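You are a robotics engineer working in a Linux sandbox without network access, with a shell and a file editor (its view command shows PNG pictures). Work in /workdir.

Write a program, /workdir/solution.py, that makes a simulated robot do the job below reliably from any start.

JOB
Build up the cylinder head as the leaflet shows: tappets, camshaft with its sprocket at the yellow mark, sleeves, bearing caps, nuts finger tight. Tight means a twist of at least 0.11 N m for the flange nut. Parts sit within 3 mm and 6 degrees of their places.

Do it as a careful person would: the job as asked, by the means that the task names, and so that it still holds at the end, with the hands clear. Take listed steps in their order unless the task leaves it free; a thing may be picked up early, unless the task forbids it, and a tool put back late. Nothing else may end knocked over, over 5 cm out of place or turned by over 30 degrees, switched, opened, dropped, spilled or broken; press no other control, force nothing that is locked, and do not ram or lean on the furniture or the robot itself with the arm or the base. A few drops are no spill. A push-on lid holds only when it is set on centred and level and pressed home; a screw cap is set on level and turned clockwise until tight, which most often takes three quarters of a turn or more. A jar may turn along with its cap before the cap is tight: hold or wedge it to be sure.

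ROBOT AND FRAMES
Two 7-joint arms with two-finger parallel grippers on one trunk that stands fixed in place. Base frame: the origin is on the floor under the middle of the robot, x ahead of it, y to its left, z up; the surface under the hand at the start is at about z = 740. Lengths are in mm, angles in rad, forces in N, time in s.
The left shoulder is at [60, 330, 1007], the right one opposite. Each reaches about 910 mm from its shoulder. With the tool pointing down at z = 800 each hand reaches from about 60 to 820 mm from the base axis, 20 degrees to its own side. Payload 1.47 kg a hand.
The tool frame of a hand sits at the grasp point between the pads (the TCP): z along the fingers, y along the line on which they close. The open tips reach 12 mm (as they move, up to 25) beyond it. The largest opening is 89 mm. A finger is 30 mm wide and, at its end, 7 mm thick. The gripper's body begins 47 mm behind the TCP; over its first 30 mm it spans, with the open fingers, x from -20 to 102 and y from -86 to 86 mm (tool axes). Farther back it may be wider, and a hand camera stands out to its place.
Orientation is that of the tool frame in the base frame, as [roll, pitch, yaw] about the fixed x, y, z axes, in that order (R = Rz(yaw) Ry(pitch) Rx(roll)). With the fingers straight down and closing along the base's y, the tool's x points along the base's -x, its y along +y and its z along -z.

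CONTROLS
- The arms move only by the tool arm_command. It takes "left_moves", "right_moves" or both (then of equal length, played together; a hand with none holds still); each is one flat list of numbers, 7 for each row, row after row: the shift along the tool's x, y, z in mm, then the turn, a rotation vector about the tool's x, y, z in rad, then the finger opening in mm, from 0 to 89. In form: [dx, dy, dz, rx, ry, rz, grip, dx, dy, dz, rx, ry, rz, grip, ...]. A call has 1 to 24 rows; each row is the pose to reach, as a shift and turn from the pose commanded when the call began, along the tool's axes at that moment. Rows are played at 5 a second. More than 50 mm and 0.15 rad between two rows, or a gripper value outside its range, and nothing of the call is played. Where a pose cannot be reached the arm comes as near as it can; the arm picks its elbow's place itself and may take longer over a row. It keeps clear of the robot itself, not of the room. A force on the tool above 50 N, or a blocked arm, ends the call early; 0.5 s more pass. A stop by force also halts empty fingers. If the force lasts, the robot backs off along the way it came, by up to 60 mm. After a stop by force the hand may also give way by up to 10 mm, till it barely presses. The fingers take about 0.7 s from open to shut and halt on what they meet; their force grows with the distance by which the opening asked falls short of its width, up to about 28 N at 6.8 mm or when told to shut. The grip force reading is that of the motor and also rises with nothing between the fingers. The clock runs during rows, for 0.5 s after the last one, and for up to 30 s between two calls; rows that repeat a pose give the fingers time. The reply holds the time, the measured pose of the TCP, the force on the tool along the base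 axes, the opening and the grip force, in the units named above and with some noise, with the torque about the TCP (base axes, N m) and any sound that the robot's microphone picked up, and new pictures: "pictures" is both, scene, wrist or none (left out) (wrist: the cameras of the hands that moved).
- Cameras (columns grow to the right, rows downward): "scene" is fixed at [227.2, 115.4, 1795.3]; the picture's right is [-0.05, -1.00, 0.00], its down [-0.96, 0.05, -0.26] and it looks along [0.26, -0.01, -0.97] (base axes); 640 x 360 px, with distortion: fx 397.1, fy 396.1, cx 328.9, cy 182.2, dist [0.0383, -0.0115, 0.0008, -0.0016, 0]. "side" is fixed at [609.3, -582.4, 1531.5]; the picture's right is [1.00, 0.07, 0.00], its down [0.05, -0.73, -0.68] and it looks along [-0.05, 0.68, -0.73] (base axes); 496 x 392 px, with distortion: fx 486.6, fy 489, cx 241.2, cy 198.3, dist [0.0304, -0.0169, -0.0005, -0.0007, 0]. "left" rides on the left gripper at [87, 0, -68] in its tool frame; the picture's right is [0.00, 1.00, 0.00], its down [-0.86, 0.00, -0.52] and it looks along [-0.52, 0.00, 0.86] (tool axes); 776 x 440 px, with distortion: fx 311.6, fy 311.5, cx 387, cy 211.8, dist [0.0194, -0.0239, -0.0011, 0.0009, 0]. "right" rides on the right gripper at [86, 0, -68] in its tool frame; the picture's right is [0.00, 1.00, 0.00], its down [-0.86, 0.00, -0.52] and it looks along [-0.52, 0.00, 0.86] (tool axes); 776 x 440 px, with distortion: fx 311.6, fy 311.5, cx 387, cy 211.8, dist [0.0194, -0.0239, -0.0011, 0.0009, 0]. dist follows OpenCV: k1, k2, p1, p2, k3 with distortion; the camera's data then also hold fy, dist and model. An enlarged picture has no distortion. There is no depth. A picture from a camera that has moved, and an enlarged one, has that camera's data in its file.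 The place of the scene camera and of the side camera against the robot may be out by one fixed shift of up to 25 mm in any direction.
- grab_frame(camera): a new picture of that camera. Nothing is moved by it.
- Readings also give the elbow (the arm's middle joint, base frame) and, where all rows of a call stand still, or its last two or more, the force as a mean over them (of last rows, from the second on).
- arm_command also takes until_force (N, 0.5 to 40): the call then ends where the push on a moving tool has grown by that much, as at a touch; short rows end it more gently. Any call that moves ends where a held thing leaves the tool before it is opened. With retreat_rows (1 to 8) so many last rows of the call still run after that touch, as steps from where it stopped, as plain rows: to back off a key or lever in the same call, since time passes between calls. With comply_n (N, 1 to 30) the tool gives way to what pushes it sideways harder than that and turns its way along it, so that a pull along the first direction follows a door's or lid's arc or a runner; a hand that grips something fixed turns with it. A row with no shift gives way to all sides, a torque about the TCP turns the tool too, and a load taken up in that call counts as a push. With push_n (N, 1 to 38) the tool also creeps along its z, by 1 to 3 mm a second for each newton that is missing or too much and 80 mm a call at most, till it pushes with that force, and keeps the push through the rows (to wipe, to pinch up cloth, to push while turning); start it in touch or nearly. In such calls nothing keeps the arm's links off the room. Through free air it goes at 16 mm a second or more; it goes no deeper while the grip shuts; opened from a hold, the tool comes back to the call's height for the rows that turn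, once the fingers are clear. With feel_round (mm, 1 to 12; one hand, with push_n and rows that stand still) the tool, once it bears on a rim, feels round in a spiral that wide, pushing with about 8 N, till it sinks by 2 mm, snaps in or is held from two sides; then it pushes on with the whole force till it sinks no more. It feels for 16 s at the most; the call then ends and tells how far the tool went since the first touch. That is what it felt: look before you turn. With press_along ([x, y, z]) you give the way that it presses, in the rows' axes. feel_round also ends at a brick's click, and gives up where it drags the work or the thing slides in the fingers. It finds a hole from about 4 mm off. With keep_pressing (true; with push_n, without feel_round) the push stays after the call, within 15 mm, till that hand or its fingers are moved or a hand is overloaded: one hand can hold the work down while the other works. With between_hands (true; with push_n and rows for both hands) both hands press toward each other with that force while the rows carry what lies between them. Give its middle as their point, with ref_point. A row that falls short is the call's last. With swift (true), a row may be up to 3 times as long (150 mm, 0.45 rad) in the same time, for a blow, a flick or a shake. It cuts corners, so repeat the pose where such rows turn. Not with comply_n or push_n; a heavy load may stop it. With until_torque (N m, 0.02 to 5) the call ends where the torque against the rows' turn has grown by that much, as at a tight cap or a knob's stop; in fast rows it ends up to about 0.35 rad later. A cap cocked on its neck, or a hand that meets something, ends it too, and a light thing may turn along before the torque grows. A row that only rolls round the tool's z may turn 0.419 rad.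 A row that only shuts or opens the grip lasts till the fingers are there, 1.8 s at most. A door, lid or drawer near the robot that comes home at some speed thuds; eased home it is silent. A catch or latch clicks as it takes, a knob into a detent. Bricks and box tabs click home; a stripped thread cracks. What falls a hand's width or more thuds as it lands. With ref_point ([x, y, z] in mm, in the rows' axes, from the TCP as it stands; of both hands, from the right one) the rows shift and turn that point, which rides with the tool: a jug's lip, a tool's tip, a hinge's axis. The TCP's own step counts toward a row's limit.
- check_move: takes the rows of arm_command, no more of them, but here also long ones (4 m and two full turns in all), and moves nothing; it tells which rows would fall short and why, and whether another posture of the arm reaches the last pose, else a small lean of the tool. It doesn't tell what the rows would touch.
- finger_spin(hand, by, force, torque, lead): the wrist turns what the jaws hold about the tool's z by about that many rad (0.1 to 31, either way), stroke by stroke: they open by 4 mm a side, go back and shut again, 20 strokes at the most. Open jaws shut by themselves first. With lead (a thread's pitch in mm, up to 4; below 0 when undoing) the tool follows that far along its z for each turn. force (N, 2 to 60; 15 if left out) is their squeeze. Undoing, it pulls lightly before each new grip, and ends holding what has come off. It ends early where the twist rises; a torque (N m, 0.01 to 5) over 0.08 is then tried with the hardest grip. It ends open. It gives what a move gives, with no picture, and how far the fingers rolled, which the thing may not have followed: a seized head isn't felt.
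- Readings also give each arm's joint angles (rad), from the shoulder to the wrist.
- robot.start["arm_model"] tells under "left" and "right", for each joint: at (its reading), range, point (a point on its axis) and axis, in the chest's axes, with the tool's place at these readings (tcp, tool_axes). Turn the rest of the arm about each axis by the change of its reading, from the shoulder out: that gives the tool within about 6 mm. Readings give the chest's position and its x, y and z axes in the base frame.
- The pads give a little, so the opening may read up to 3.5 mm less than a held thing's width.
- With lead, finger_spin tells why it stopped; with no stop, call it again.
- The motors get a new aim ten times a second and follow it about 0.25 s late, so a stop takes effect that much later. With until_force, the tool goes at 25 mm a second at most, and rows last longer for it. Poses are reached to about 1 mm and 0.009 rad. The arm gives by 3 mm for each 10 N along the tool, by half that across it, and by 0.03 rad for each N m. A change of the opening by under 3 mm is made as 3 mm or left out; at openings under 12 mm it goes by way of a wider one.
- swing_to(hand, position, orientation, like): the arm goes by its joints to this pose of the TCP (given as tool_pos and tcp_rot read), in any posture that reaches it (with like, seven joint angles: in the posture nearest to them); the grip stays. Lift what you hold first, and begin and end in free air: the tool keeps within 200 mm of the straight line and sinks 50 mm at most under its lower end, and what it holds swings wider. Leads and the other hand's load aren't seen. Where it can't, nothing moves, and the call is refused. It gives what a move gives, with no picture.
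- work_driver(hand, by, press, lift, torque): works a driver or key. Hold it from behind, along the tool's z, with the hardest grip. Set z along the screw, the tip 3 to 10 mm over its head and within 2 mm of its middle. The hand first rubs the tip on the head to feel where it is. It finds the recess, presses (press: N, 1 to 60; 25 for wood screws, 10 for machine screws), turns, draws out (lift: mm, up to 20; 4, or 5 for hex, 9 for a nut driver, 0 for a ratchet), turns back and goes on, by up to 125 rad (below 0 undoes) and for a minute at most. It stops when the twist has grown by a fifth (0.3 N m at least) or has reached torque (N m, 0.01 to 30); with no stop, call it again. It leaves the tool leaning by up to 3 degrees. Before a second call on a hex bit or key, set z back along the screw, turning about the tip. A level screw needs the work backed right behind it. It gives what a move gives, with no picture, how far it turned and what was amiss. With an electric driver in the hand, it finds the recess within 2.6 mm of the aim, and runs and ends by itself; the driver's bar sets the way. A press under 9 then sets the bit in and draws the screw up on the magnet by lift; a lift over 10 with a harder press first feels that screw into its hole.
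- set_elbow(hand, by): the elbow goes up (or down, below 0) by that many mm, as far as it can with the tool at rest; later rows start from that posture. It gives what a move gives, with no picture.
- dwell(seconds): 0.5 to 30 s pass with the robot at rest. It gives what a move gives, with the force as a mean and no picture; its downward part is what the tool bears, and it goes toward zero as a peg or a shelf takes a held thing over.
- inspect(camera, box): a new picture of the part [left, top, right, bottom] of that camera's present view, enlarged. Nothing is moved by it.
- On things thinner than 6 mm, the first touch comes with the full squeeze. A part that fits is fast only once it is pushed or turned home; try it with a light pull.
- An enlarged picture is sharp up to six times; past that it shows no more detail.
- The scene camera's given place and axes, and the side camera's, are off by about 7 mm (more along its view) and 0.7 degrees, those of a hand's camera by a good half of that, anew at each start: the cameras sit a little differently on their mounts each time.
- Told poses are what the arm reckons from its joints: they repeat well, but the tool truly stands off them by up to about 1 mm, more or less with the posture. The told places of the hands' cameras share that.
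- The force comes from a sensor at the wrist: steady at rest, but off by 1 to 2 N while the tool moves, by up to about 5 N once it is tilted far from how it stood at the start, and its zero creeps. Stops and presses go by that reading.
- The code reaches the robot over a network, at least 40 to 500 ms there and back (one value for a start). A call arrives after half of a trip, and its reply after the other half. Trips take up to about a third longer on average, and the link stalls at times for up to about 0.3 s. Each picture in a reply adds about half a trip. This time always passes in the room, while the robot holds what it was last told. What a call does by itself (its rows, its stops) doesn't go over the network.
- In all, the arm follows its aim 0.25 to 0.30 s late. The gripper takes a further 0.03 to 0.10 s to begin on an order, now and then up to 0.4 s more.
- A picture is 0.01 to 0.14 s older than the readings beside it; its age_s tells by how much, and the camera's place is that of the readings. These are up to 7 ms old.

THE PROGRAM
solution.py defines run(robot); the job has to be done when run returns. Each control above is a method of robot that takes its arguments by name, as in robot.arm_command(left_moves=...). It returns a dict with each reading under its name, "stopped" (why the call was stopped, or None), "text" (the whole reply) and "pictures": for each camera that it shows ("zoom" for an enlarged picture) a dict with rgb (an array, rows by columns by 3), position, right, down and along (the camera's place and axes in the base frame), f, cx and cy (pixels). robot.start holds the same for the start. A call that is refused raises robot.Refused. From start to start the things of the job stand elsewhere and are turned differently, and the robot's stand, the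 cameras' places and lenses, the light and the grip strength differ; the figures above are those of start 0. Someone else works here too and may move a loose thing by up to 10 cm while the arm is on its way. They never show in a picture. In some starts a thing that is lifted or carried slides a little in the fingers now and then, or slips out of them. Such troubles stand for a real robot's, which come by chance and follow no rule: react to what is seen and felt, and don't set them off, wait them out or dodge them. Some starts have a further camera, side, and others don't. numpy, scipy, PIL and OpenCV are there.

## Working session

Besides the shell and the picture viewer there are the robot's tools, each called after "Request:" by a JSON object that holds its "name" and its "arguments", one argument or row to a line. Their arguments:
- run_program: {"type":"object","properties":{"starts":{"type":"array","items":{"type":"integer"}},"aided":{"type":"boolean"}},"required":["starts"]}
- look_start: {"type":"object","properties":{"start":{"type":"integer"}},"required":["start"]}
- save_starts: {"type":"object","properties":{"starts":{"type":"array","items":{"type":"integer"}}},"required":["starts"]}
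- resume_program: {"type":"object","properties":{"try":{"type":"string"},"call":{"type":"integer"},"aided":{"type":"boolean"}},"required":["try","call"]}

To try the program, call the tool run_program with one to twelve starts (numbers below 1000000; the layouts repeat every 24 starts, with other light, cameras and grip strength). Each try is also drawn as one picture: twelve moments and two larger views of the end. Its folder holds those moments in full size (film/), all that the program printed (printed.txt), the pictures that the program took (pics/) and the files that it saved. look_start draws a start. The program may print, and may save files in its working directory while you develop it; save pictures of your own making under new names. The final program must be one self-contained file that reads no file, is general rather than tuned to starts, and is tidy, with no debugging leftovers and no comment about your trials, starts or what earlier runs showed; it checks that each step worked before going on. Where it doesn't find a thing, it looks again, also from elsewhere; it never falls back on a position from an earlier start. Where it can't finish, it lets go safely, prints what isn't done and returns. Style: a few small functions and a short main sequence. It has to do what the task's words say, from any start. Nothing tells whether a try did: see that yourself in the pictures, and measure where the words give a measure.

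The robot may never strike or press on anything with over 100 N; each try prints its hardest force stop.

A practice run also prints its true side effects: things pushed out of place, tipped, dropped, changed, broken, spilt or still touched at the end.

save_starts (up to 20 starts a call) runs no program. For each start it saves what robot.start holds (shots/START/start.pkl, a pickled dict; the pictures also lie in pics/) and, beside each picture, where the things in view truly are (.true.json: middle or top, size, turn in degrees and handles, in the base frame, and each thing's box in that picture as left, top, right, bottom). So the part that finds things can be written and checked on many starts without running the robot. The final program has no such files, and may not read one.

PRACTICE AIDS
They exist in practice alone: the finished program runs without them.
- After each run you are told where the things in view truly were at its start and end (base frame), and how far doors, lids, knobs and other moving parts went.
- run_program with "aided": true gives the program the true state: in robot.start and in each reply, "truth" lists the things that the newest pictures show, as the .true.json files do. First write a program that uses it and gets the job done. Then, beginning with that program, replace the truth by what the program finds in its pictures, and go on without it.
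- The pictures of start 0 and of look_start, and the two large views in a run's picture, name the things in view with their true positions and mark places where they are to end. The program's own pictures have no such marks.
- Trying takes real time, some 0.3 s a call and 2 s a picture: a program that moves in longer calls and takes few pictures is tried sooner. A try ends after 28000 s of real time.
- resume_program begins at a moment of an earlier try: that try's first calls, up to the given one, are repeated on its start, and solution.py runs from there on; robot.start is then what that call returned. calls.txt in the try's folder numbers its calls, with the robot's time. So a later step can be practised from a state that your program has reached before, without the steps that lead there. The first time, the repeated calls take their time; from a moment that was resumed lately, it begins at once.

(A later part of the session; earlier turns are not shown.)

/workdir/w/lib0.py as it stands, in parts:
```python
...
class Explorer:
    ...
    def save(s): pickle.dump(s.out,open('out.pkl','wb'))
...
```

Request:
{"name": "run_program", "arguments": {
  "starts": [48,62,66,69,70,78,80,81,85,87,88,89],
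  "aided": false
}}

```text
start 48: the program ran to its end; ended at 1950 s after 824 calls; force stops 0; side effects: none; picture: runs/047_start48/film.png
truly, at the start (base frame, mm): small tappet middle [468.0, 260.0, 754.0], turned 34.0 degrees; large tappet middle [439.0, 50.0, 754.0], turned 5.0 degrees; large tappet middle [467.0, -10.0, 754.0], turned -71.0 degrees; small tappet middle [419.0, 204.0, 754.0], turned -128.0 degrees; small tappet middle [472.0, 105.0, 754.0], turned -176.0 degrees; large tappet middle [500.0, -145.0, 754.0], turned -95.0 degrees; camshaft middle [544.0, 51.0, 774.0], turned -87.0 degrees; dowel sleeve middle [457.0, 325.0, 748.0], turned -48.0 degrees; bearing cap middle [615.0, 351.0, 750.0], turned -121.0 degrees; dowel sleeve middle [555.0, 277.0, 748.0], turned 46.0 degrees; bearing cap middle [747.0, 364.0, 750.0], turned 74.0 degrees; flange nut middle [615.0, -173.0, 746.0], turned 3.0 degrees; flange nut middle [611.0, -133.0, 746.0], turned -50.0 degrees; flange nut middle [670.0, -209.0, 746.0], turned -29.0 degrees; flange nut middle [590.0, -211.0, 746.0], turned 65.0 degrees; camshaft rest middle [542.0, 67.0, 757.0], turned -87.0 degrees
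truly, at the end (base frame, mm): small tappet middle [680.0, 9.0, 815.0], turned 79.0 degrees; large tappet middle [675.0, 171.0, 815.0], turned -44.0 degrees; large tappet middle [677.0, 109.0, 815.0], turned -123.0 degrees; small tappet middle [673.0, 209.0, 815.0], turned 175.0 degrees; small tappet middle [678.0, 71.0, 815.0], turned 47.0 degrees; large tappet middle [680.0, -29.0, 815.0], turned -166.0 degrees; camshaft middle [678.0, 74.0, 850.0], turned -88.0 degrees; dowel sleeve middle [652.0, 39.0, 853.0], turned 38.0 degrees; bearing cap middle [676.0, 139.0, 860.0], turned -89.0 degrees; dowel sleeve middle [650.0, 139.0, 853.0], turned 57.0 degrees; bearing cap middle [678.0, 40.0, 860.0], turned -89.0 degrees; flange nut middle [705.0, 40.0, 877.0], turned 30.0 degrees; flange nut middle [702.0, 140.0, 877.0], turned -21.0 degrees; flange nut middle [653.0, 39.0, 877.0], turned 23.0 degrees; flange nut middle [650.0, 139.0, 877.0], turned 129.0 degrees; plug boot middle [452.0, -327.0, 749.0], turned -178.0 degrees

start 62: the program ran to its end; ended at 2051 s after 839 calls; force stops 1, the hardest at 51 N; side effects: none; picture: runs/047_start62/film.png
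truly, at the start (base frame, mm): small tappet middle [370.0, 150.0, 754.0], turned -105.0 degrees; large tappet middle [333.0, -70.0, 754.0], turned 161.0 degrees; large tappet middle [300.0, -164.0, 754.0], turned 53.0 degrees; small tappet middle [365.0, 23.0, 754.0], turned 164.0 degrees; small tappet middle [296.0, 4.0, 754.0], turned -32.0 degrees; large tappet middle [334.0, -233.0, 754.0], turned -106.0 degrees; camshaft middle [420.0, -81.0, 774.0], turned -96.0 degrees; dowel sleeve middle [420.0, 165.0, 748.0], turned -45.0 degrees; bearing cap middle [666.0, 170.0, 750.0], turned -31.0 degrees; dowel sleeve middle [511.0, 187.0, 748.0], turned 20.0 degrees; bearing cap middle [481.0, 143.0, 750.0], turned -82.0 degrees; flange nut middle [495.0, -298.0, 746.0], turned 40.0 degrees; flange nut middle [629.0, -275.0, 746.0], turned 61.0 degrees; flange nut middle [453.0, -315.0, 746.0], turned 135.0 degrees; flange nut middle [487.0, -363.0, 746.0], turned 55.0 degrees; camshaft rest middle [421.0, -65.0, 757.0], turned -96.0 degrees
truly, at the end (base frame, mm): small tappet middle [542.0, -169.0, 815.0], turned -85.0 degrees; large tappet middle [553.0, -69.0, 815.0], turned 127.0 degrees; large tappet middle [559.0, -8.0, 815.0], turned 18.0 degrees; small tappet middle [549.0, -107.0, 815.0], turned -162.0 degrees; small tappet middle [563.0, 30.0, 815.0], turned -7.0 degrees; large tappet middle [538.0, -207.0, 815.0], turned -177.0 degrees; camshaft middle [549.0, -105.0, 850.0], turned -96.0 degrees; dowel sleeve middle [530.0, -36.0, 853.0], turned -110.0 degrees; bearing cap middle [545.0, -137.0, 860.0], turned -96.0 degrees; dowel sleeve middle [520.0, -135.0, 853.0], turned -5.0 degrees; bearing cap middle [556.0, -38.0, 860.0], turned -96.0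 degrees; flange nut middle [582.0, -41.0, 877.0], turned 145.0 degrees; flange nut middle [571.0, -141.0, 877.0], turned 15.0 degrees; flange nut middle [520.0, -135.0, 877.0], turned -165.0 degrees; flange nut middle [530.0, -36.0, 877.0], turned 85.0 degrees; plug boot middle [309.0, -475.0, 749.0], turned -6.0 degrees

start 66: the program ran to its end; ended at 1929 s after 887 calls; force stops 0; side effects: none; picture: runs/047_start66/film.png
truly, at the start (base frame, mm): small tappet middle [446.0, 113.0, 754.0], turned -119.0 degrees; large tappet middle [459.0, -134.0, 754.0], turned -55.0 degrees; large tappet middle [479.0, -253.0, 754.0], turned -79.0 degrees; small tappet middle [449.0, 19.0, 754.0], turned -67.0 degrees; small tappet middle [450.0, -35.0, 754.0], turned 82.0 degrees; large tappet middle [469.0, -350.0, 754.0], turned 8.0 degrees; camshaft middle [556.0, -95.0, 774.0], turned -91.0 degrees; dowel sleeve middle [491.0, 211.0, 748.0], turned -93.0 degrees; bearing cap middle [594.0, 197.0, 750.0], turned -159.0 degrees; dowel sleeve middle [595.0, 132.0, 748.0], turned -180.0 degrees; bearing cap middle [687.0, 174.0, 750.0], turned -97.0 degrees; flange nut middle [611.0, -366.0, 746.0], turned -131.0 degrees; flange nut middle [645.0, -313.0, 746.0], turned 11.0 degrees; flange nut middle [607.0, -324.0, 746.0], turned -27.0 degrees; flange nut middle [554.0, -284.0, 746.0], turned -146.0 degrees; camshaft rest middle [555.0, -79.0, 757.0], turned -91.0 degrees
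truly, at the end (base frame, mm): small tappet middle [674.0, 47.0, 815.0], turned -180.0 degrees; large tappet middle [673.0, -53.0, 815.0], turned -84.0 degrees; large tappet middle [674.0, 9.0, 815.0], turned -131.0 degrees; small tappet middle [673.0, -92.0, 815.0], turned -27.0 degrees; small tappet middle [673.0, -153.0, 815.0], turned 136.0 degrees; large tappet middle [673.0, -191.0, 815.0], turned 78.0 degrees; camshaft middle [673.0, -88.0, 850.0], turned -90.0 degrees; dowel sleeve middle [647.0, -122.0, 853.0], turned -109.0 degrees; bearing cap middle [673.0, -123.0, 860.0], turned -91.0 degrees; dowel sleeve middle [648.0, -22.0, 853.0], turned 116.0 degrees; bearing cap middle [674.0, -22.0, 860.0], turned -91.0 degrees; flange nut middle [700.0, -23.0, 877.0], turned -156.0 degrees; flange nut middle [699.0, -123.0, 877.0], turned 76.0 degrees; flange nut middle [648.0, -22.0, 877.0], turned 21.0 degrees; flange nut middle [647.0, -122.0, 877.0], turned -109.0 degrees; plug boot middle [433.0, -481.0, 749.0], turned 180.0 degrees

start 69: the program ran to its end; ended at 1854 s after 854 calls; force stops 0; side effects: none; picture: runs/047_start69/film.png
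truly, at the start (base frame, mm): small tappet middle [505.0, 238.0, 754.0], turned -87.0 degrees; large tappet middle [508.0, -40.0, 754.0], turned 35.0 degrees; large tappet middle [601.0, -241.0, 754.0], turned -77.0 degrees; small tappet middle [502.0, 183.0, 754.0], turned -12.0 degrees; small tappet middle [503.0, 29.0, 754.0], turned 14.0 degrees; large tappet middle [498.0, -125.0, 754.0], turned 129.0 degrees; camshaft middle [615.0, 11.0, 774.0], turned -92.0 degrees; dowel sleeve middle [645.0, 221.0, 748.0], turned 25.0 degrees; bearing cap middle [820.0, 294.0, 750.0], turned -15.0 degrees; dowel sleeve middle [550.0, 209.0, 748.0], turned 32.0 degrees; bearing cap middle [732.0, 236.0, 750.0], turned -74.0 degrees; flange nut middle [702.0, -216.0, 746.0], turned 88.0 degrees; flange nut middle [764.0, -242.0, 746.0], turned 122.0 degrees; flange nut middle [549.0, -255.0, 746.0], turned 177.0 degrees; flange nut middle [768.0, -280.0, 746.0], turned -163.0 degrees; camshaft rest middle [614.0, 27.0, 757.0], turned -92.0 degrees
truly, at the end (base frame, mm): small tappet middle [739.0, 135.0, 815.0], turned 142.0 degrees; large tappet middle [744.0, 35.0, 815.0], turned 0.0 degrees; large tappet middle [749.0, -103.0, 815.0], turned 39.0 degrees; small tappet middle [747.0, -65.0, 815.0], turned -56.0 degrees; small tappet middle [745.0, -3.0, 815.0], turned 81.0 degrees; large tappet middle [741.0, 97.0, 815.0], turned 174.0 degrees; camshaft middle [745.0, 0.0, 850.0], turned -88.0 degrees; dowel sleeve middle [716.0, 65.0, 854.0], turned -59.0 degrees; bearing cap middle [746.0, -34.0, 860.0], turned -88.0 degrees; dowel sleeve middle [720.0, -35.0, 853.0], turned -43.0 degrees; bearing cap middle [742.0, 66.0, 860.0], turned -88.0 degrees; flange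 nut middle [716.0, 65.0, 877.0], turned 84.0 degrees; flange nut middle [772.0, -33.0, 877.0], turned -175.0 degrees; flange nut middle [768.0, 67.0, 877.0], turned -144.0 degrees; flange nut middle [720.0, -35.0, 877.0], turned -107.0 degrees; plug boot middle [524.0, -404.0, 749.0], turned -178.0 degrees

start 70: the program ran to its end; ended at 2190 s after 976 calls; force stops 0; side effects: none; picture: runs/047_start70/film.png
truly, at the start (base frame, mm): small tappet middle [573.0, 95.0, 754.0], turned 43.0 degrees; large tappet middle [566.0, -20.0, 754.0], turned -76.0 degrees; large tappet middle [555.0, -126.0, 754.0], turned 23.0 degrees; small tappet middle [563.0, 41.0, 754.0], turned -100.0 degrees; small tappet middle [508.0, -28.0, 754.0], turned 65.0 degrees; large tappet middle [550.0, -257.0, 754.0], turned 60.0 degrees; camshaft middle [631.0, -20.0, 774.0], turned -94.0 degrees; dowel sleeve middle [559.0, 234.0, 748.0], turned 157.0 degrees; bearing cap middle [848.0, 234.0, 750.0], turned -53.0 degrees; dowel sleeve middle [619.0, 229.0, 748.0], turned 155.0 degrees; bearing cap middle [731.0, 211.0, 750.0], turned -83.0 degrees; flange nut middle [794.0, -236.0, 746.0], turned -84.0 degrees; flange nut middle [692.0, -255.0, 746.0], turned 54.0 degrees; flange nut middle [784.0, -335.0, 746.0], turned 78.0 degrees; flange nut middle [684.0, -300.0, 746.0], turned -107.0 degrees; camshaft rest middle [631.0, -4.0, 757.0], turned -94.0 degrees
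truly, at the end (base frame, mm): small tappet middle [761.0, -100.0, 815.0], turned 125.0 degrees; large tappet middle [768.0, 0.0, 815.0], turned 50.0 degrees; large tappet middle [772.0, 62.0, 815.0], turned 55.0 degrees; small tappet middle [765.0, -38.0, 815.0], turned 120.0 degrees; small tappet middle [774.0, 100.0, 815.0], turned 135.0 degrees; large tappet middle [758.0, -138.0, 815.0], turned -180.0 degrees; camshaft middle [766.0, -35.0, 850.0], turned -94.0 degrees; dowel sleeve middle [737.0, -67.0, 855.0], turned 102.0 degrees; bearing cap middle [770.0, 31.0, 860.0], turned -94.0 degrees; dowel sleeve middle [744.0, 32.0, 853.0], turned 71.0 degrees; bearing cap middle [763.0, -69.0, 860.0], turned -94.0 degrees; flange nut middle [796.0, 29.0, 877.0], turned -27.0 degrees; flange nut middle [744.0, 33.0, 877.0], turned 18.0 degrees; flange nut middle [737.0, -67.0, 877.0], turned 159.0 degrees; flange nut middle [789.0, -71.0, 877.0], turned 7.0 degrees; plug boot middle [502.0, -412.0, 749.0], turned 176.0 degrees

start 78: the program ran to its end; ended at 2088 s after 894 calls; force stops 0; side effects: none; picture: runs/047_start78/film.png
truly, at the start (base frame, mm): small tappet middle [443.0, 110.0, 754.0], turned -67.0 degrees; large tappet middle [425.0, -74.0, 754.0], turned 167.0 degrees; large tappet middle [459.0, -134.0, 754.0], turned -88.0 degrees; small tappet middle [433.0, 56.0, 754.0], turned -95.0 degrees; small tappet middle [461.0, -10.0, 754.0], turned 135.0 degrees; large tappet middle [505.0, -186.0, 754.0], turned 29.0 degrees; camshaft middle [539.0, 8.0, 774.0], turned -87.0 degrees; dowel sleeve middle [453.0, 183.0, 748.0], turned 44.0 degrees; bearing cap middle [598.0, 236.0, 750.0], turned -142.0 degrees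; dowel sleeve middle [498.0, 249.0, 748.0], turned 56.0 degrees; bearing cap middle [675.0, 234.0, 750.0], turned -163.0 degrees; flange nut middle [523.0, -239.0, 746.0], turned -83.0 degrees; flange nut middle [616.0, -239.0, 746.0], turned -176.0 degrees; flange nut middle [554.0, -322.0, 746.0], turned 149.0 degrees; flange nut middle [692.0, -238.0, 746.0], turned -176.0 degrees; camshaft rest middle [537.0, 24.0, 757.0], turned -87.0 degrees
truly, at the end (base frame, mm): small tappet middle [688.0, -112.0, 815.0], turned -80.0 degrees; large tappet middle [690.0, -150.0, 815.0], turned -161.0 degrees; large tappet middle [684.0, 50.0, 815.0], turned -98.0 degrees; small tappet middle [682.0, 88.0, 815.0], turned 137.0 degrees; small tappet middle [687.0, -50.0, 815.0], turned 32.0 degrees; large tappet middle [685.0, -12.0, 815.0], turned 34.0 degrees; camshaft middle [686.0, -46.0, 850.0], turned -88.0 degrees; dowel sleeve middle [659.0, 18.0, 853.0], turned -10.0 degrees; bearing cap middle [688.0, -80.0, 860.0], turned -89.0 degrees; dowel sleeve middle [662.0, -81.0, 853.0], turned 37.0 degrees; bearing cap middle [685.0, 19.0, 860.0], turned -89.0 degrees; flange nut middle [710.0, 20.0, 877.0], turned -37.0 degrees; flange nut middle [713.0, -80.0, 877.0], turned 127.0 degrees; flange nut middle [661.0, -82.0, 877.0], turned -167.0 degrees; flange nut middle [658.0, 18.0, 877.0], turned -97.0 degrees; plug boot middle [461.0, -448.0, 749.0], turned -178.0 degrees

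start 80: the program ran to its end; ended at 1746 s after 829 calls; force stops 0; side effects: cam cap1 on the floor; picture: runs/047_start80/film.png
truly, at the start (base frame, mm): small tappet middle [474.0, 70.0, 754.0], turned -139.0 degrees; large tappet middle [457.0, -163.0, 754.0], turned 167.0 degrees; large tappet middle [399.0, -191.0, 754.0], turned -6.0 degrees; small tappet middle [427.0, -13.0, 754.0], turned 68.0 degrees; small tappet middle [475.0, -95.0, 754.0], turned -97.0 degrees; large tappet middle [464.0, -267.0, 754.0], turned -53.0 degrees; camshaft middle [548.0, -72.0, 774.0], turned -87.0 degrees; dowel sleeve middle [541.0, 193.0, 748.0], turned 114.0 degrees; bearing cap middle [697.0, 171.0, 750.0], turned 76.0 degrees; dowel sleeve middle [556.0, 137.0, 748.0], turned 115.0 degrees; bearing cap middle [698.0, 113.0, 750.0], turned -63.0 degrees; flange nut middle [576.0, -278.0, 746.0], turned 19.0 degrees; flange nut middle [702.0, -337.0, 746.0], turned 46.0 degrees; flange nut middle [531.0, -266.0, 746.0], turned -73.0 degrees; flange nut middle [644.0, -487.0, 746.0], turned -9.0 degrees; camshaft rest middle [546.0, -57.0, 757.0], turned -87.0 degrees
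truly, at the end (base frame, mm): small tappet middle [675.0, -181.0, 815.0], turned -90.0 degrees; large tappet middle [676.0, -81.0, 815.0], turned -118.0 degrees; large tappet middle [674.0, -219.0, 815.0], turned 43.0 degrees; small tappet middle [676.0, 19.0, 815.0], turned 108.0 degrees; small tappet middle [675.0, -119.0, 815.0], turned -36.0 degrees; large tappet middle [677.0, -19.0, 815.0], turned -102.0 degrees; camshaft middle [675.0, -116.0, 850.0], turned -91.0 degrees; dowel sleeve middle [649.0, -150.0, 853.0], turned 147.0 degrees; bearing cap middle [676.0, -50.0, 861.0], turned -91.0 degrees; dowel sleeve middle [650.0, -50.0, 853.0], turned 75.0 degrees; bearing cap middle [1367.0, 341.0, 10.0], turned -40.0 degrees; flange nut middle [576.0, -278.0, 746.0], turned 19.0 degrees; flange nut middle [702.0, -337.0, 746.0], turned 46.0 degrees; flange nut middle [531.0, -266.0, 746.0], turned -73.0 degrees; flange nut middle [644.0, -487.0, 746.0], turned -9.0 degrees; plug boot middle [434.0, -508.0, 749.0], turned 179.0 degrees
Stopped: no bearing cap was found where it can be taken. Not done: bearing cap, nut, nut, nut, nut

start 81: the program ran to its end; ended at 1890 s after 837 calls; force stops 0; side effects: none; picture: runs/047_start81/film.png
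truly, at the start (base frame, mm): small tappet middle [507.0, 179.0, 754.0], turned -51.0 degrees; large tappet middle [506.0, 33.0, 754.0], turned -91.0 degrees; large tappet middle [480.0, -27.0, 754.0], turned -30.0 degrees; small tappet middle [450.0, 139.0, 754.0], turned 90.0 degrees; small tappet middle [453.0, 63.0, 754.0], turned 5.0 degrees; large tappet middle [532.0, -86.0, 754.0], turned -81.0 degrees; camshaft middle [600.0, -29.0, 774.0], turned -85.0 degrees; dowel sleeve middle [517.0, 361.0, 748.0], turned 124.0 degrees; bearing cap middle [586.0, 334.0, 750.0], turned 155.0 degrees; dowel sleeve middle [540.0, 226.0, 748.0], turned -111.0 degrees; bearing cap middle [703.0, 314.0, 750.0], turned 14.0 degrees; flange nut middle [672.0, -135.0, 746.0], turned 86.0 degrees; flange nut middle [817.0, -105.0, 746.0], turned 44.0 degrees; flange nut middle [688.0, -218.0, 746.0], turned 8.0 degrees; flange nut middle [803.0, -217.0, 746.0], turned -61.0 degrees; camshaft rest middle [598.0, -13.0, 757.0], turned -85.0 degrees
truly, at the end (base frame, mm): small tappet middle [706.0, 61.0, 815.0], turned -21.0 degrees; large tappet middle [695.0, 160.0, 815.0], turned -146.0 degrees; large tappet middle [717.0, -38.0, 815.0], turned 44.0 degrees; small tappet middle [690.0, 199.0, 815.0], turned 45.0 degrees; small tappet middle [713.0, -1.0, 815.0], turned 116.0 degrees; large tappet middle [702.0, 99.0, 815.0], turned -136.0 degrees; camshaft middle [705.0, 64.0, 850.0], turned -84.0 degrees; dowel sleeve middle [683.0, 27.0, 853.0], turned -166.0 degrees; bearing cap middle [709.0, 30.0, 860.0], turned -84.0 degrees; dowel sleeve middle [673.0, 127.0, 853.0], turned -103.0 degrees; bearing cap middle [698.0, 130.0, 860.0], turned -83.0 degrees; flange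 nut middle [724.0, 133.0, 877.0], turned -14.0 degrees; flange nut middle [683.0, 27.0, 877.0], turned -92.0 degrees; flange nut middle [735.0, 33.0, 877.0], turned 143.0 degrees; flange nut middle [672.0, 127.0, 877.0], turned 28.0 degrees; plug boot middle [513.0, -354.0, 749.0], turned -174.0 degrees

start 85: the program ran to its end; ended at 2058 s after 848 calls; force stops 0; side effects: none; picture: runs/047_start85/film.png
truly, at the start (base frame, mm): small tappet middle [599.0, 182.0, 754.0], turned 154.0 degrees; large tappet middle [486.0, -45.0, 754.0], turned -171.0 degrees; large tappet middle [615.0, -233.0, 754.0], turned -1.0 degrees; small tappet middle [485.0, 169.0, 754.0], turned -99.0 degrees; small tappet middle [543.0, 34.0, 754.0], turned -70.0 degrees; large tappet middle [498.0, -180.0, 754.0], turned -95.0 degrees; camshaft middle [612.0, -8.0, 774.0], turned -93.0 degrees; dowel sleeve middle [635.0, 288.0, 748.0], turned 72.0 degrees; bearing cap middle [729.0, 273.0, 750.0], turned -102.0 degrees; dowel sleeve middle [574.0, 248.0, 748.0], turned 174.0 degrees; bearing cap middle [768.0, 221.0, 750.0], turned -103.0 degrees; flange nut middle [667.0, -224.0, 746.0], turned 170.0 degrees; flange nut middle [739.0, -211.0, 746.0], turned -30.0 degrees; flange nut middle [539.0, -254.0, 746.0], turned 30.0 degrees; flange nut middle [743.0, -263.0, 746.0], turned -6.0 degrees; camshaft rest middle [612.0, 8.0, 757.0], turned -93.0 degrees
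truly, at the end (base frame, mm): small tappet middle [739.0, -78.0, 815.0], turned -155.0 degrees; large tappet middle [745.0, 22.0, 815.0], turned 151.0 degrees; large tappet middle [737.0, -116.0, 815.0], turned -24.0 degrees; small tappet middle [751.0, 122.0, 815.0], turned -110.0 degrees; small tappet middle [743.0, -16.0, 815.0], turned -179.0 degrees; large tappet middle [749.0, 84.0, 815.0], turned -59.0 degrees; camshaft middle [743.0, -13.0, 850.0], turned -93.0 degrees; dowel sleeve middle [721.0, 54.0, 853.0], turned 132.0 degrees; bearing cap middle [741.0, -47.0, 860.0], turned -94.0 degrees; dowel sleeve middle [715.0, -45.0, 853.0], turned 126.0 degrees; bearing cap middle [747.0, 53.0, 860.0], turned -95.0 degrees; flange nut middle [767.0, -49.0, 877.0], turned 146.0 degrees; flange nut middle [773.0, 51.0, 877.0], turned -152.0 degrees; flange nut middle [721.0, 54.0, 877.0], turned 89.0 degrees; flange nut middle [715.0, -45.0, 877.0], turned 78.0 degrees; plug boot middle [482.0, -392.0, 749.0], turned 177.0 degrees

start 87: the program ran to its end; ended at 2006 s after 880 calls; force stops 0; side effects: none; picture: runs/047_start87/film.png
truly, at the start (base frame, mm): small tappet middle [497.0, 257.0, 754.0], turned -164.0 degrees; large tappet middle [492.0, 40.0, 754.0], turned -84.0 degrees; large tappet middle [542.0, -148.0, 754.0], turned -108.0 degrees; small tappet middle [492.0, 203.0, 754.0], turned 166.0 degrees; small tappet middle [495.0, -36.0, 754.0], turned -91.0 degrees; large tappet middle [504.0, -88.0, 754.0], turned -67.0 degrees; camshaft middle [591.0, 65.0, 774.0], turned -94.0 degrees; dowel sleeve middle [539.0, 249.0, 748.0], turned -3.0 degrees; bearing cap middle [648.0, 337.0, 750.0], turned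 -86.0 degrees; dowel sleeve middle [586.0, 284.0, 748.0], turned -129.0 degrees; bearing cap middle [736.0, 317.0, 750.0], turned 38.0 degrees; flange nut middle [608.0, -149.0, 746.0], turned -109.0 degrees; flange nut middle [664.0, -112.0, 746.0], turned -142.0 degrees; flange nut middle [710.0, -238.0, 746.0], turned -66.0 degrees; flange nut middle [820.0, -105.0, 746.0], turned -93.0 degrees; camshaft rest middle [591.0, 81.0, 757.0], turned -94.0 degrees
truly, at the end (base frame, mm): small tappet middle [717.0, 201.0, 815.0], turned -140.0 degrees; large tappet middle [736.0, -36.0, 815.0], turned -156.0 degrees; large tappet middle [725.0, 101.0, 815.0], turned -100.0 degrees; small tappet middle [733.0, 2.0, 815.0], turned 126.0 degrees; small tappet middle [728.0, 64.0, 815.0], turned -37.0 degrees; large tappet middle [720.0, 163.0, 817.0], turned -149.0 degrees; camshaft middle [728.0, 66.0, 850.0], turned -86.0 degrees; dowel sleeve middle [705.0, 31.0, 853.0], turned -73.0 degrees; bearing cap middle [723.0, 133.0, 860.0], turned -85.0 degrees; dowel sleeve middle [697.0, 130.0, 853.0], turned -116.0 degrees; bearing cap middle [731.0, 33.0, 860.0], turned -86.0 degrees; flange nut middle [748.0, 134.0, 877.0], turned -85.0 degrees; flange nut middle [756.0, 35.0, 877.0], turned 154.0 degrees; flange nut middle [704.0, 31.0, 877.0], turned 75.0 degrees; flange nut middle [697.0, 130.0, 877.0], turned -94.0 degrees; plug boot middle [522.0, -345.0, 749.0], turned -176.0 degrees

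start 88: the program ran to its end; ended at 2160 s after 871 calls; force stops 0; side effects: none; picture: runs/047_start88/film.png
truly, at the start (base frame, mm): small tappet middle [501.0, 152.0, 754.0], turned 16.0 degrees; large tappet middle [482.0, -151.0, 754.0], turned 47.0 degrees; large tappet middle [449.0, -90.0, 754.0], turned -2.0 degrees; small tappet middle [499.0, 68.0, 754.0], turned -67.0 degrees; small tappet middle [432.0, -28.0, 754.0], turned 106.0 degrees; large tappet middle [474.0, -287.0, 754.0], turned -114.0 degrees; camshaft middle [555.0, -79.0, 774.0], turned -94.0 degrees; dowel sleeve middle [564.0, 176.0, 748.0], turned -109.0 degrees; bearing cap middle [624.0, 247.0, 750.0], turned 50.0 degrees; dowel sleeve middle [626.0, 190.0, 748.0], turned -81.0 degrees; bearing cap middle [714.0, 164.0, 750.0], turned -54.0 degrees; flange nut middle [645.0, -281.0, 746.0], turned -70.0 degrees; flange nut middle [694.0, -283.0, 746.0], turned 122.0 degrees; flange nut middle [603.0, -267.0, 746.0], turned -151.0 degrees; flange nut middle [566.0, -400.0, 746.0], turned -91.0 degrees; camshaft rest middle [555.0, -63.0, 757.0], turned -94.0 degrees
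truly, at the end (base frame, mm): small tappet middle [689.0, -154.0, 815.0], turned 52.0 degrees; large tappet middle [701.0, 8.0, 815.0], turned 85.0 degrees; large tappet middle [696.0, -54.0, 815.0], turned -33.0 degrees; small tappet middle [693.0, -92.0, 815.0], turned 22.0 degrees; small tappet middle [703.0, 46.0, 815.0], turned -180.0 degrees; large tappet middle [686.0, -191.0, 815.0], turned -59.0 degrees; camshaft middle [694.0, -89.0, 849.0], turned -94.0 degrees; dowel sleeve middle [673.0, -21.0, 853.0], turned -112.0 degrees; bearing cap middle [691.0, -122.0, 860.0], turned -94.0 degrees; dowel sleeve middle [665.0, -121.0, 853.0], turned -173.0 degrees; bearing cap middle [699.0, -23.0, 860.0], turned -94.0 degrees; flange nut middle [672.0, -21.0, 877.0], turned -43.0 degrees; flange nut middle [724.0, -25.0, 877.0], turned -95.0 degrees; flange nut middle [717.0, -124.0, 877.0], turned 135.0 degrees; flange nut middle [665.0, -121.0, 877.0], turned 8.0 degrees; plug boot middle [429.0, -465.0, 749.0], turned 176.0 degrees

start 89: the program ran to its end; ended at 1970 s after 822 calls; force stops 0; side effects: none; picture: runs/047_start89/film.png
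truly, at the start (base frame, mm): small tappet middle [345.0, 59.0, 754.0], turned -29.0 degrees; large tappet middle [349.0, -143.0, 754.0], turned -14.0 degrees; large tappet middle [340.0, -215.0, 754.0], turned -67.0 degrees; small tappet middle [326.0, -18.0, 754.0], turned -78.0 degrees; small tappet middle [347.0, -88.0, 754.0], turned -95.0 degrees; large tappet middle [501.0, -355.0, 754.0], turned -57.0 degrees; camshaft middle [432.0, -74.0, 774.0], turned -82.0 degrees; dowel sleeve middle [490.0, 197.0, 748.0], turned 136.0 degrees; bearing cap middle [654.0, 136.0, 750.0], turned 106.0 degrees; dowel sleeve middle [516.0, 162.0, 748.0], turned 165.0 degrees; bearing cap middle [556.0, 129.0, 750.0], turned 9.0 degrees; flange nut middle [565.0, -305.0, 746.0], turned 142.0 degrees; flange nut middle [699.0, -180.0, 746.0], turned -157.0 degrees; flange nut middle [610.0, -415.0, 746.0], turned -88.0 degrees; flange nut middle [703.0, -295.0, 746.0], turned -104.0 degrees; camshaft rest middle [429.0, -58.0, 757.0], turned -82.0 degrees
truly, at the end (base frame, mm): small tappet middle [593.0, -117.0, 815.0], turned 11.0 degrees; large tappet middle [591.0, -79.0, 815.0], turned -41.0 degrees; large tappet middle [588.0, -17.0, 815.0], turned -97.0 degrees; small tappet middle [585.0, 21.0, 815.0], turned -103.0 degrees; small tappet middle [597.0, -179.0, 815.0], turned -40.0 degrees; large tappet middle [599.0, -216.0, 815.0], turned 16.0 degrees; camshaft middle [593.0, -113.0, 850.0], turned -87.0 degrees; dowel sleeve middle [569.0, -149.0, 853.0], turned 113.0 degrees; bearing cap middle [595.0, -147.0, 860.0], turned -87.0 degrees; dowel sleeve middle [564.0, -49.0, 853.0], turned 165.0 degrees; bearing cap middle [590.0, -48.0, 860.0], turned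 -87.0 degrees; flange nut middle [621.0, -146.0, 877.0], turned -116.0 degrees; flange nut middle [569.0, -149.0, 877.0], turned -106.0 degrees; flange nut middle [563.0, -49.0, 877.0], turned -156.0 degrees; flange nut middle [615.0, -46.0, 877.0], turned 20.0 degrees; plug boot middle [378.0, -520.0, 749.0], turned -177.0 degrees
```

```bash
cd /workdir && awk '$4!="arm_command"' runs/047_start80/calls.txt | sed -n '100,200p' | tr '\n' ';' ; ls runs/047_start80/pics/*.png | xargs -n1 basename | tr '\n' ' '; ls runs/047_start80/film; grep -n -i "stop" runs/047_start62/calls.txt | head
```

```text
248 505.7 s inspect;250 510.7 s swing_to;253 516.0 s grab_frame;256 521.4 s grab_frame;258 528.9 s swing_to;261 533.6 s grab_frame;263 537.9 s swing_to;266 545.6 s grab_frame;268 551.8 s swing_to;271 556.6 s grab_frame;272 556.9 s inspect;274 562.1 s swing_to;277 567.2 s grab_frame;278 567.6 s inspect;281 573.2 s grab_frame;282 573.6 s inspect;283 574.2 s inspect;285 582.1 s swing_to;288 588.1 s grab_frame;290 592.7 s swing_to;293 598.7 s grab_frame;295 604.9 s swing_to;298 609.1 s grab_frame;299 609.4 s inspect;301 617.9 s swing_to;305 628.7 s grab_frame;306 629.0 s inspect;313 642.8 s inspect;314 643.1 s inspect;322 654.7 s inspect;341 678.4 s inspect;344 681.5 s inspect;357 697.8 s inspect;359 704.5 s swing_to;363 716.9 s grab_frame;364 717.2 s inspect;373 735.0 s inspect;374 735.2 s inspect;383 765.3 s inspect;400 786.9 s inspect;403 790.1 s inspect;415 805.1 s inspect;417 810.0 s swing_to;421 820.2 s grab_frame;422 820.4 s inspect;433 838.9 s inspect;436 842.0 s inspect;439 856.0 s grab_frame;442 861.4 s grab_frame;445 864.5 s inspect;448 869.2 s inspect;450 888.7 s swing_to;453 894.7 s grab_frame;455 899.1 s swing_to;458 904.9 s inspect;461 908.2 s inspect;464 927.1 s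 grab_frame;466 933.8 s swing_to;469 937.9 s grab_frame;471 942.0 s swing_to;474 948.6 s grab_frame;475 950.6 s inspect;476 952.2 s inspect;479 957.6 s grab_frame;480 959.8 s inspect;481 961.5 s inspect;483 970.4 s swing_to;486 975.6 s grab_frame;488 982.6 s swing_to;491 990.2 s grab_frame;492 992.3 s inspect;493 994.0 s inspect;495 1002.5 s swing_to;498 1007.3 s grab_frame;499 1009.4 s inspect;500 1011.1 s inspect;503 1016.6 s grab_frame;504 1018.8 s inspect;505 1020.5 s inspect;508 1027.6 s grab_frame;509 1029.7 s inspect;510 1031.2 s inspect;513 1037.4 s grab_frame;514 1039.5 s inspect;515 1041.2 s inspect;517 1047.9 s swing_to;520 1052.5 s grab_frame;521 1054.6 s inspect;522 1056.3 s inspect;524 1061.6 s swing_to;527 1068.5 s grab_frame;528 1070.5 s inspect;529 1072.2 s inspect;531 1107.3 s swing_to;535 1118.0 s grab_frame;536 1118.3 s inspect;545 1133.8 s inspect;548 1136.9 s inspect;551 1152.7 s grab_frame;554 1156.4 s grab_frame;556 1161.1 s swing_to;000_left.png 000_right.png 000_scene.png 000_side.png 005_right.png 006_zoom.png 009_zoom.png 011_zoom.png 014_zoom.png 016_zoom.png 022_zoom.png 024_zoom.png 027_zoom.png 029_zoom.png 033_left.png 034_zoom.png 035_zoom.png 037_zoom.png 038_zoom.png 039_zoom.png 040_zoom.png 041_zoom.png 045_left.png 046_zoom.png 047_zoom.png 054_right.png 055_zoom.png 056_zoom.png 057_zoom.png 058_zoom.png 065_left.png 066_zoom.png 072_right.png 074_zoom.png 080_left.png 081_zoom.png 082_zoom.png 086_left.png 087_zoom.png 088_zoom.png 095_right.png 096_zoom.png 097_zoom.png 104_left.png 105_zoom.png 106_zoom.png 112_right.png 113_zoom.png 114_zoom.png 118_right.png 119_zoom.png 127_right.png 128_zoom.png 136_zoom.png 137_zoom.png 144_zoom.png 152_right.png 153_zoom.png 161_zoom.png 163_zoom.png 171_zoom.png 178_right.png 179_zoom.png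 180_zoom.png 190_zoom.png 191_zoom.png 197_zoom.png 204_left.png 205_zoom.png 214_zoom.png 215_zoom.png 220_zoom.png 227_left.png 228_zoom.png 237_zoom.png 238_zoom.png 246_zoom.png 252_right.png 253_zoom.png 262_zoom.png 263_zoom.png 268_zoom.png 275_right.png 276_zoom.png 284_zoom.png 285_zoom.png 290_zoom.png 295_left.png 298_left.png 304_right.png 309_left.png 315_right.png 316_zoom.png 321_left.png 322_zoom.png 325_left.png 326_zoom.png 327_zoom.png 333_right.png 338_left.png 343_right.png 344_zoom.png 351_right.png 352_zoom.png 359_zoom.png 360_zoom.png 369_zoom.png 388_zoom.png 391_zoom.png 405_zoom.png 411_right.png 412_zoom.png 422_zoom.png 423_zoom.png 433_zoom.png 450_zoom.png 453_zoom.png 466_zoom.png 472_left.png 473_zoom.png 484_zoom.png 487_zoom.png 491_left.png 494_left.png 497_zoom.png 500_zoom.png 505_right.png 511_zoom.png 514_zoom.png 517_left.png 522_right.png 527_left.png 528_zoom.png 530_zoom.png 533_left.png 534_zoom.png 535_zoom.png 540_right.png 545_left.png 546_zoom.png 547_zoom.png 553_right.png 554_zoom.png 555_zoom.png 558_right.png 559_zoom.png 560_zoom.png 563_right.png 564_zoom.png 565_zoom.png 568_right.png 569_zoom.png 570_zoom.png 575_left.png 576_zoom.png 578_zoom.png 583_right.png 584_zoom.png 585_zoom.png 592_left.png 593_zoom.png 602_zoom.png 605_zoom.png 608_left.png 611_left.png 616_right.png 622_left.png 627_right.png 632_left.png 633_zoom.png 634_zoom.png 637_left.png 638_zoom.png 639_zoom.png 644_right.png 645_zoom.png 646_zoom.png 652_left.png 653_zoom.png 654_zoom.png 659_right.png 660_zoom.png 661_zoom.png 664_right.png 665_zoom.png 666_zoom.png 669_right.png 670_zoom.png 671_zoom.png 674_right.png 675_zoom.png 676_zoom.png 681_left.png 682_zoom.png 683_zoom.png 689_right.png 690_zoom.png 691_zoom.png 696_left.png 699_left.png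 704_right.png 709_left.png 714_right.png 720_left.png 721_zoom.png 722_zoom.png 725_left.png 726_zoom.png 727_zoom.png 732_right.png 733_zoom.png 738_left.png 739_zoom.png 740_zoom.png 745_right.png 746_zoom.png 747_zoom.png 750_right.png 751_zoom.png 752_zoom.png 756_right.png 757_zoom.png 758_zoom.png 761_right.png 762_zoom.png 763_zoom.png 768_left.png 769_zoom.png 770_zoom.png 775_right.png 776_zoom.png 777_zoom.png 783_left.png 784_zoom.png 793_zoom.png 794_zoom.png 799_zoom.png 802_left.png 805_left.png 808_zoom.png 811_zoom.png 816_right.png 821_left.png 827_right.png 832_left.png 833_zoom.png 834_zoom.png 837_left.png 838_zoom.png 839_zoom.png 844_right.png 845_zoom.png 846_zoom.png 851_left.png 852_zoom.png 853_zoom.png 858_right.png 859_zoom.png 860_zoom.png 863_right.png 864_zoom.png 865_zoom.png 869_right.png 870_zoom.png 871_zoom.png 874_right.png 875_zoom.png 876_zoom.png 881_left.png 882_zoom.png 883_zoom.png 888_right.png 889_zoom.png 890_zoom.png 00_0s.png
01_54s.png
02_109s.png
03_151s.png
04_253s.png
05_403s.png
06_618s.png
07_805s.png
08_1001s.png
09_1175s.png
10_1449s.png
11_1746s.png
```

View /workdir/runs/047_start80/film.png

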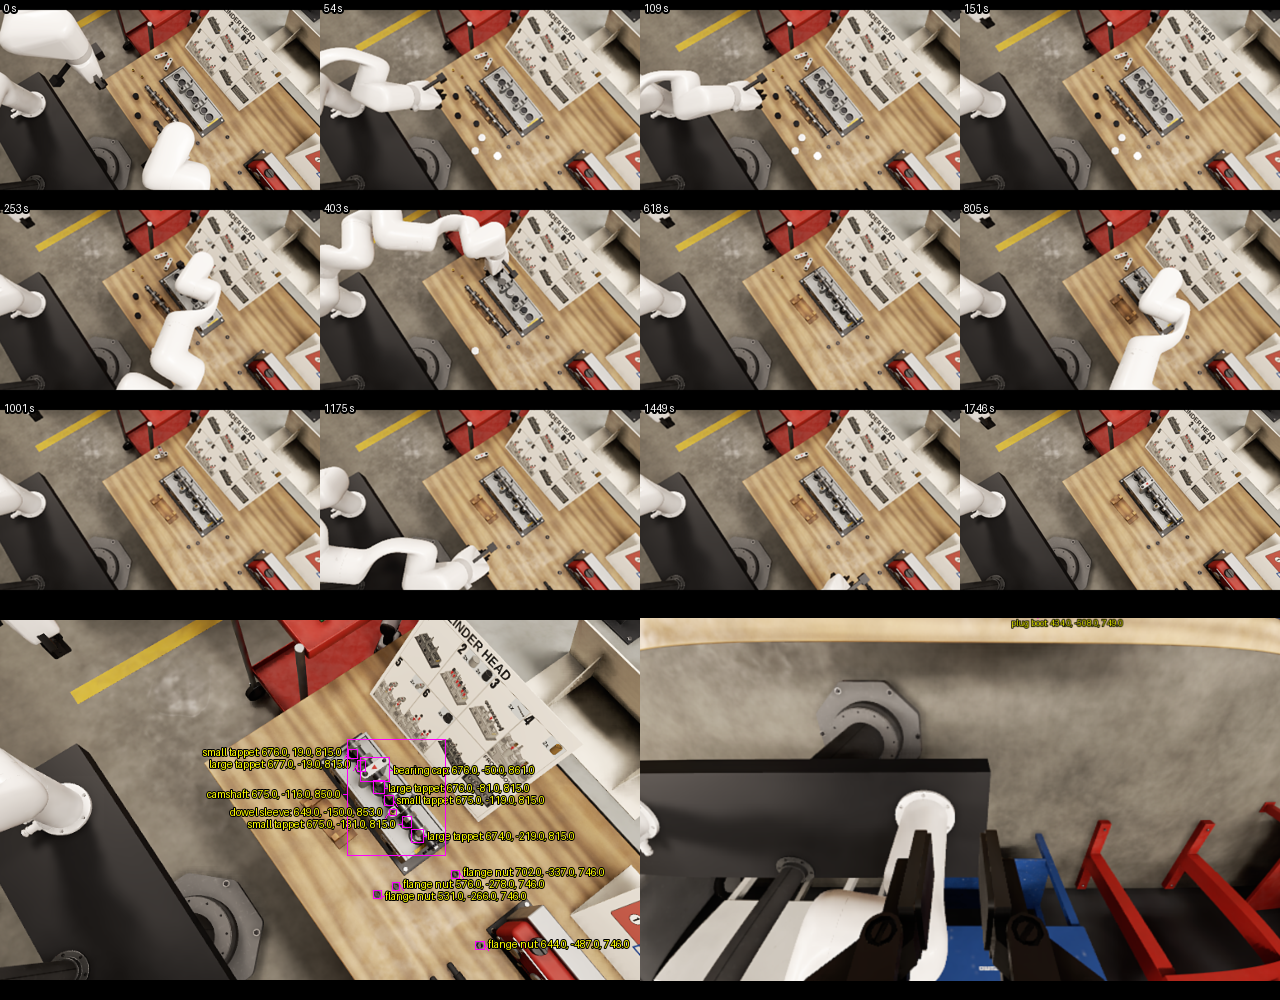

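```bash
cd /workdir && sed -n '417,437p;531,549p' runs/047_start80/calls.txt | tr '\n' ';'; echo; awk '$1>=700 && $1<=740' runs/047_start80/calls.txt | tr '\n' ';'; python3 -c "
from PIL import Image, ImageDraw
names=['472_left','473_zoom','484_zoom','487_zoom','592_left','593_zoom','602_zoom','605_zoom','783_left','784_zoom']
o=Image.new('RGB',(4*500,3*285))
for k,n in enumerate(names):
    i=Image.open(f'runs/047_start80/pics/{n}.png').convert('RGB').resize((500,285));ImageDraw.Draw(i).text((4,4),n,fill='yellow');o.paste(i,((k%4)*500,(k//4)*285))
o.save('/tmp/n80.png')"
```

```text
417 810.0 s swing_to;418 814.0 s arm_command;419 815.3 s arm_command;420 820.0 s arm_command;421 820.2 s grab_frame;422 820.4 s inspect;423 822.1 s arm_command;424 823.0 s arm_command;425 825.8 s arm_command;426 826.9 s arm_command;427 828.2 s arm_command;428 831.2 s arm_command;429 832.5 s arm_command;430 834.2 s arm_command;431 836.8 s arm_command;432 838.7 s arm_command;433 838.9 s inspect;434 840.7 s arm_command;435 841.8 s arm_command;436 842.0 s inspect;437 854.7 s arm_command;531 1107.3 s swing_to;532 1111.8 s arm_command;533 1113.8 s arm_command;534 1117.9 s arm_command;535 1118.0 s grab_frame;536 1118.3 s inspect;537 1120.0 s arm_command;538 1120.8 s arm_command;539 1123.6 s arm_command;540 1125.5 s arm_command;541 1127.0 s arm_command;542 1128.9 s arm_command;543 1131.6 s arm_command;544 1133.7 s arm_command;545 1133.8 s inspect;546 1135.6 s arm_command;547 1136.7 s arm_command;548 1136.9 s inspect;549 1151.4 s arm_command;
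700 1469.7 s inspect;701 1471.3 s inspect;702 1476.5 s arm_command;703 1478.0 s swing_to;704 1480.7 s arm_command;705 1481.8 s arm_command;706 1482.0 s grab_frame;707 1483.9 s inspect;708 1485.5 s inspect;709 1489.7 s arm_command;710 1490.7 s swing_to;711 1494.6 s arm_command;712 1495.7 s arm_command;713 1495.9 s grab_frame;714 1497.9 s inspect;715 1499.6 s inspect;716 1504.9 s arm_command;717 1506.0 s swing_to;718 1509.9 s arm_command;719 1511.2 s arm_command;720 1516.5 s arm_command;721 1516.7 s grab_frame;722 1516.9 s inspect;723 1518.6 s arm_command;724 1519.5 s arm_command;725 1522.5 s arm_command;726 1524.3 s arm_command;727 1525.7 s arm_command;728 1531.4 s arm_command;729 1533.1 s arm_command;730 1533.3 s inspect;731 1533.6 s inspect;732 1534.6 s arm_command;733 1538.2 s arm_command;734 1539.3 s arm_command;735 1541.0 s arm_command;736 1541.2 s inspect;737 1545.2 s arm_command;738 1546.3 s arm_command;739 1546.5 s grab_frame;740 1549.1 s arm_command;
```

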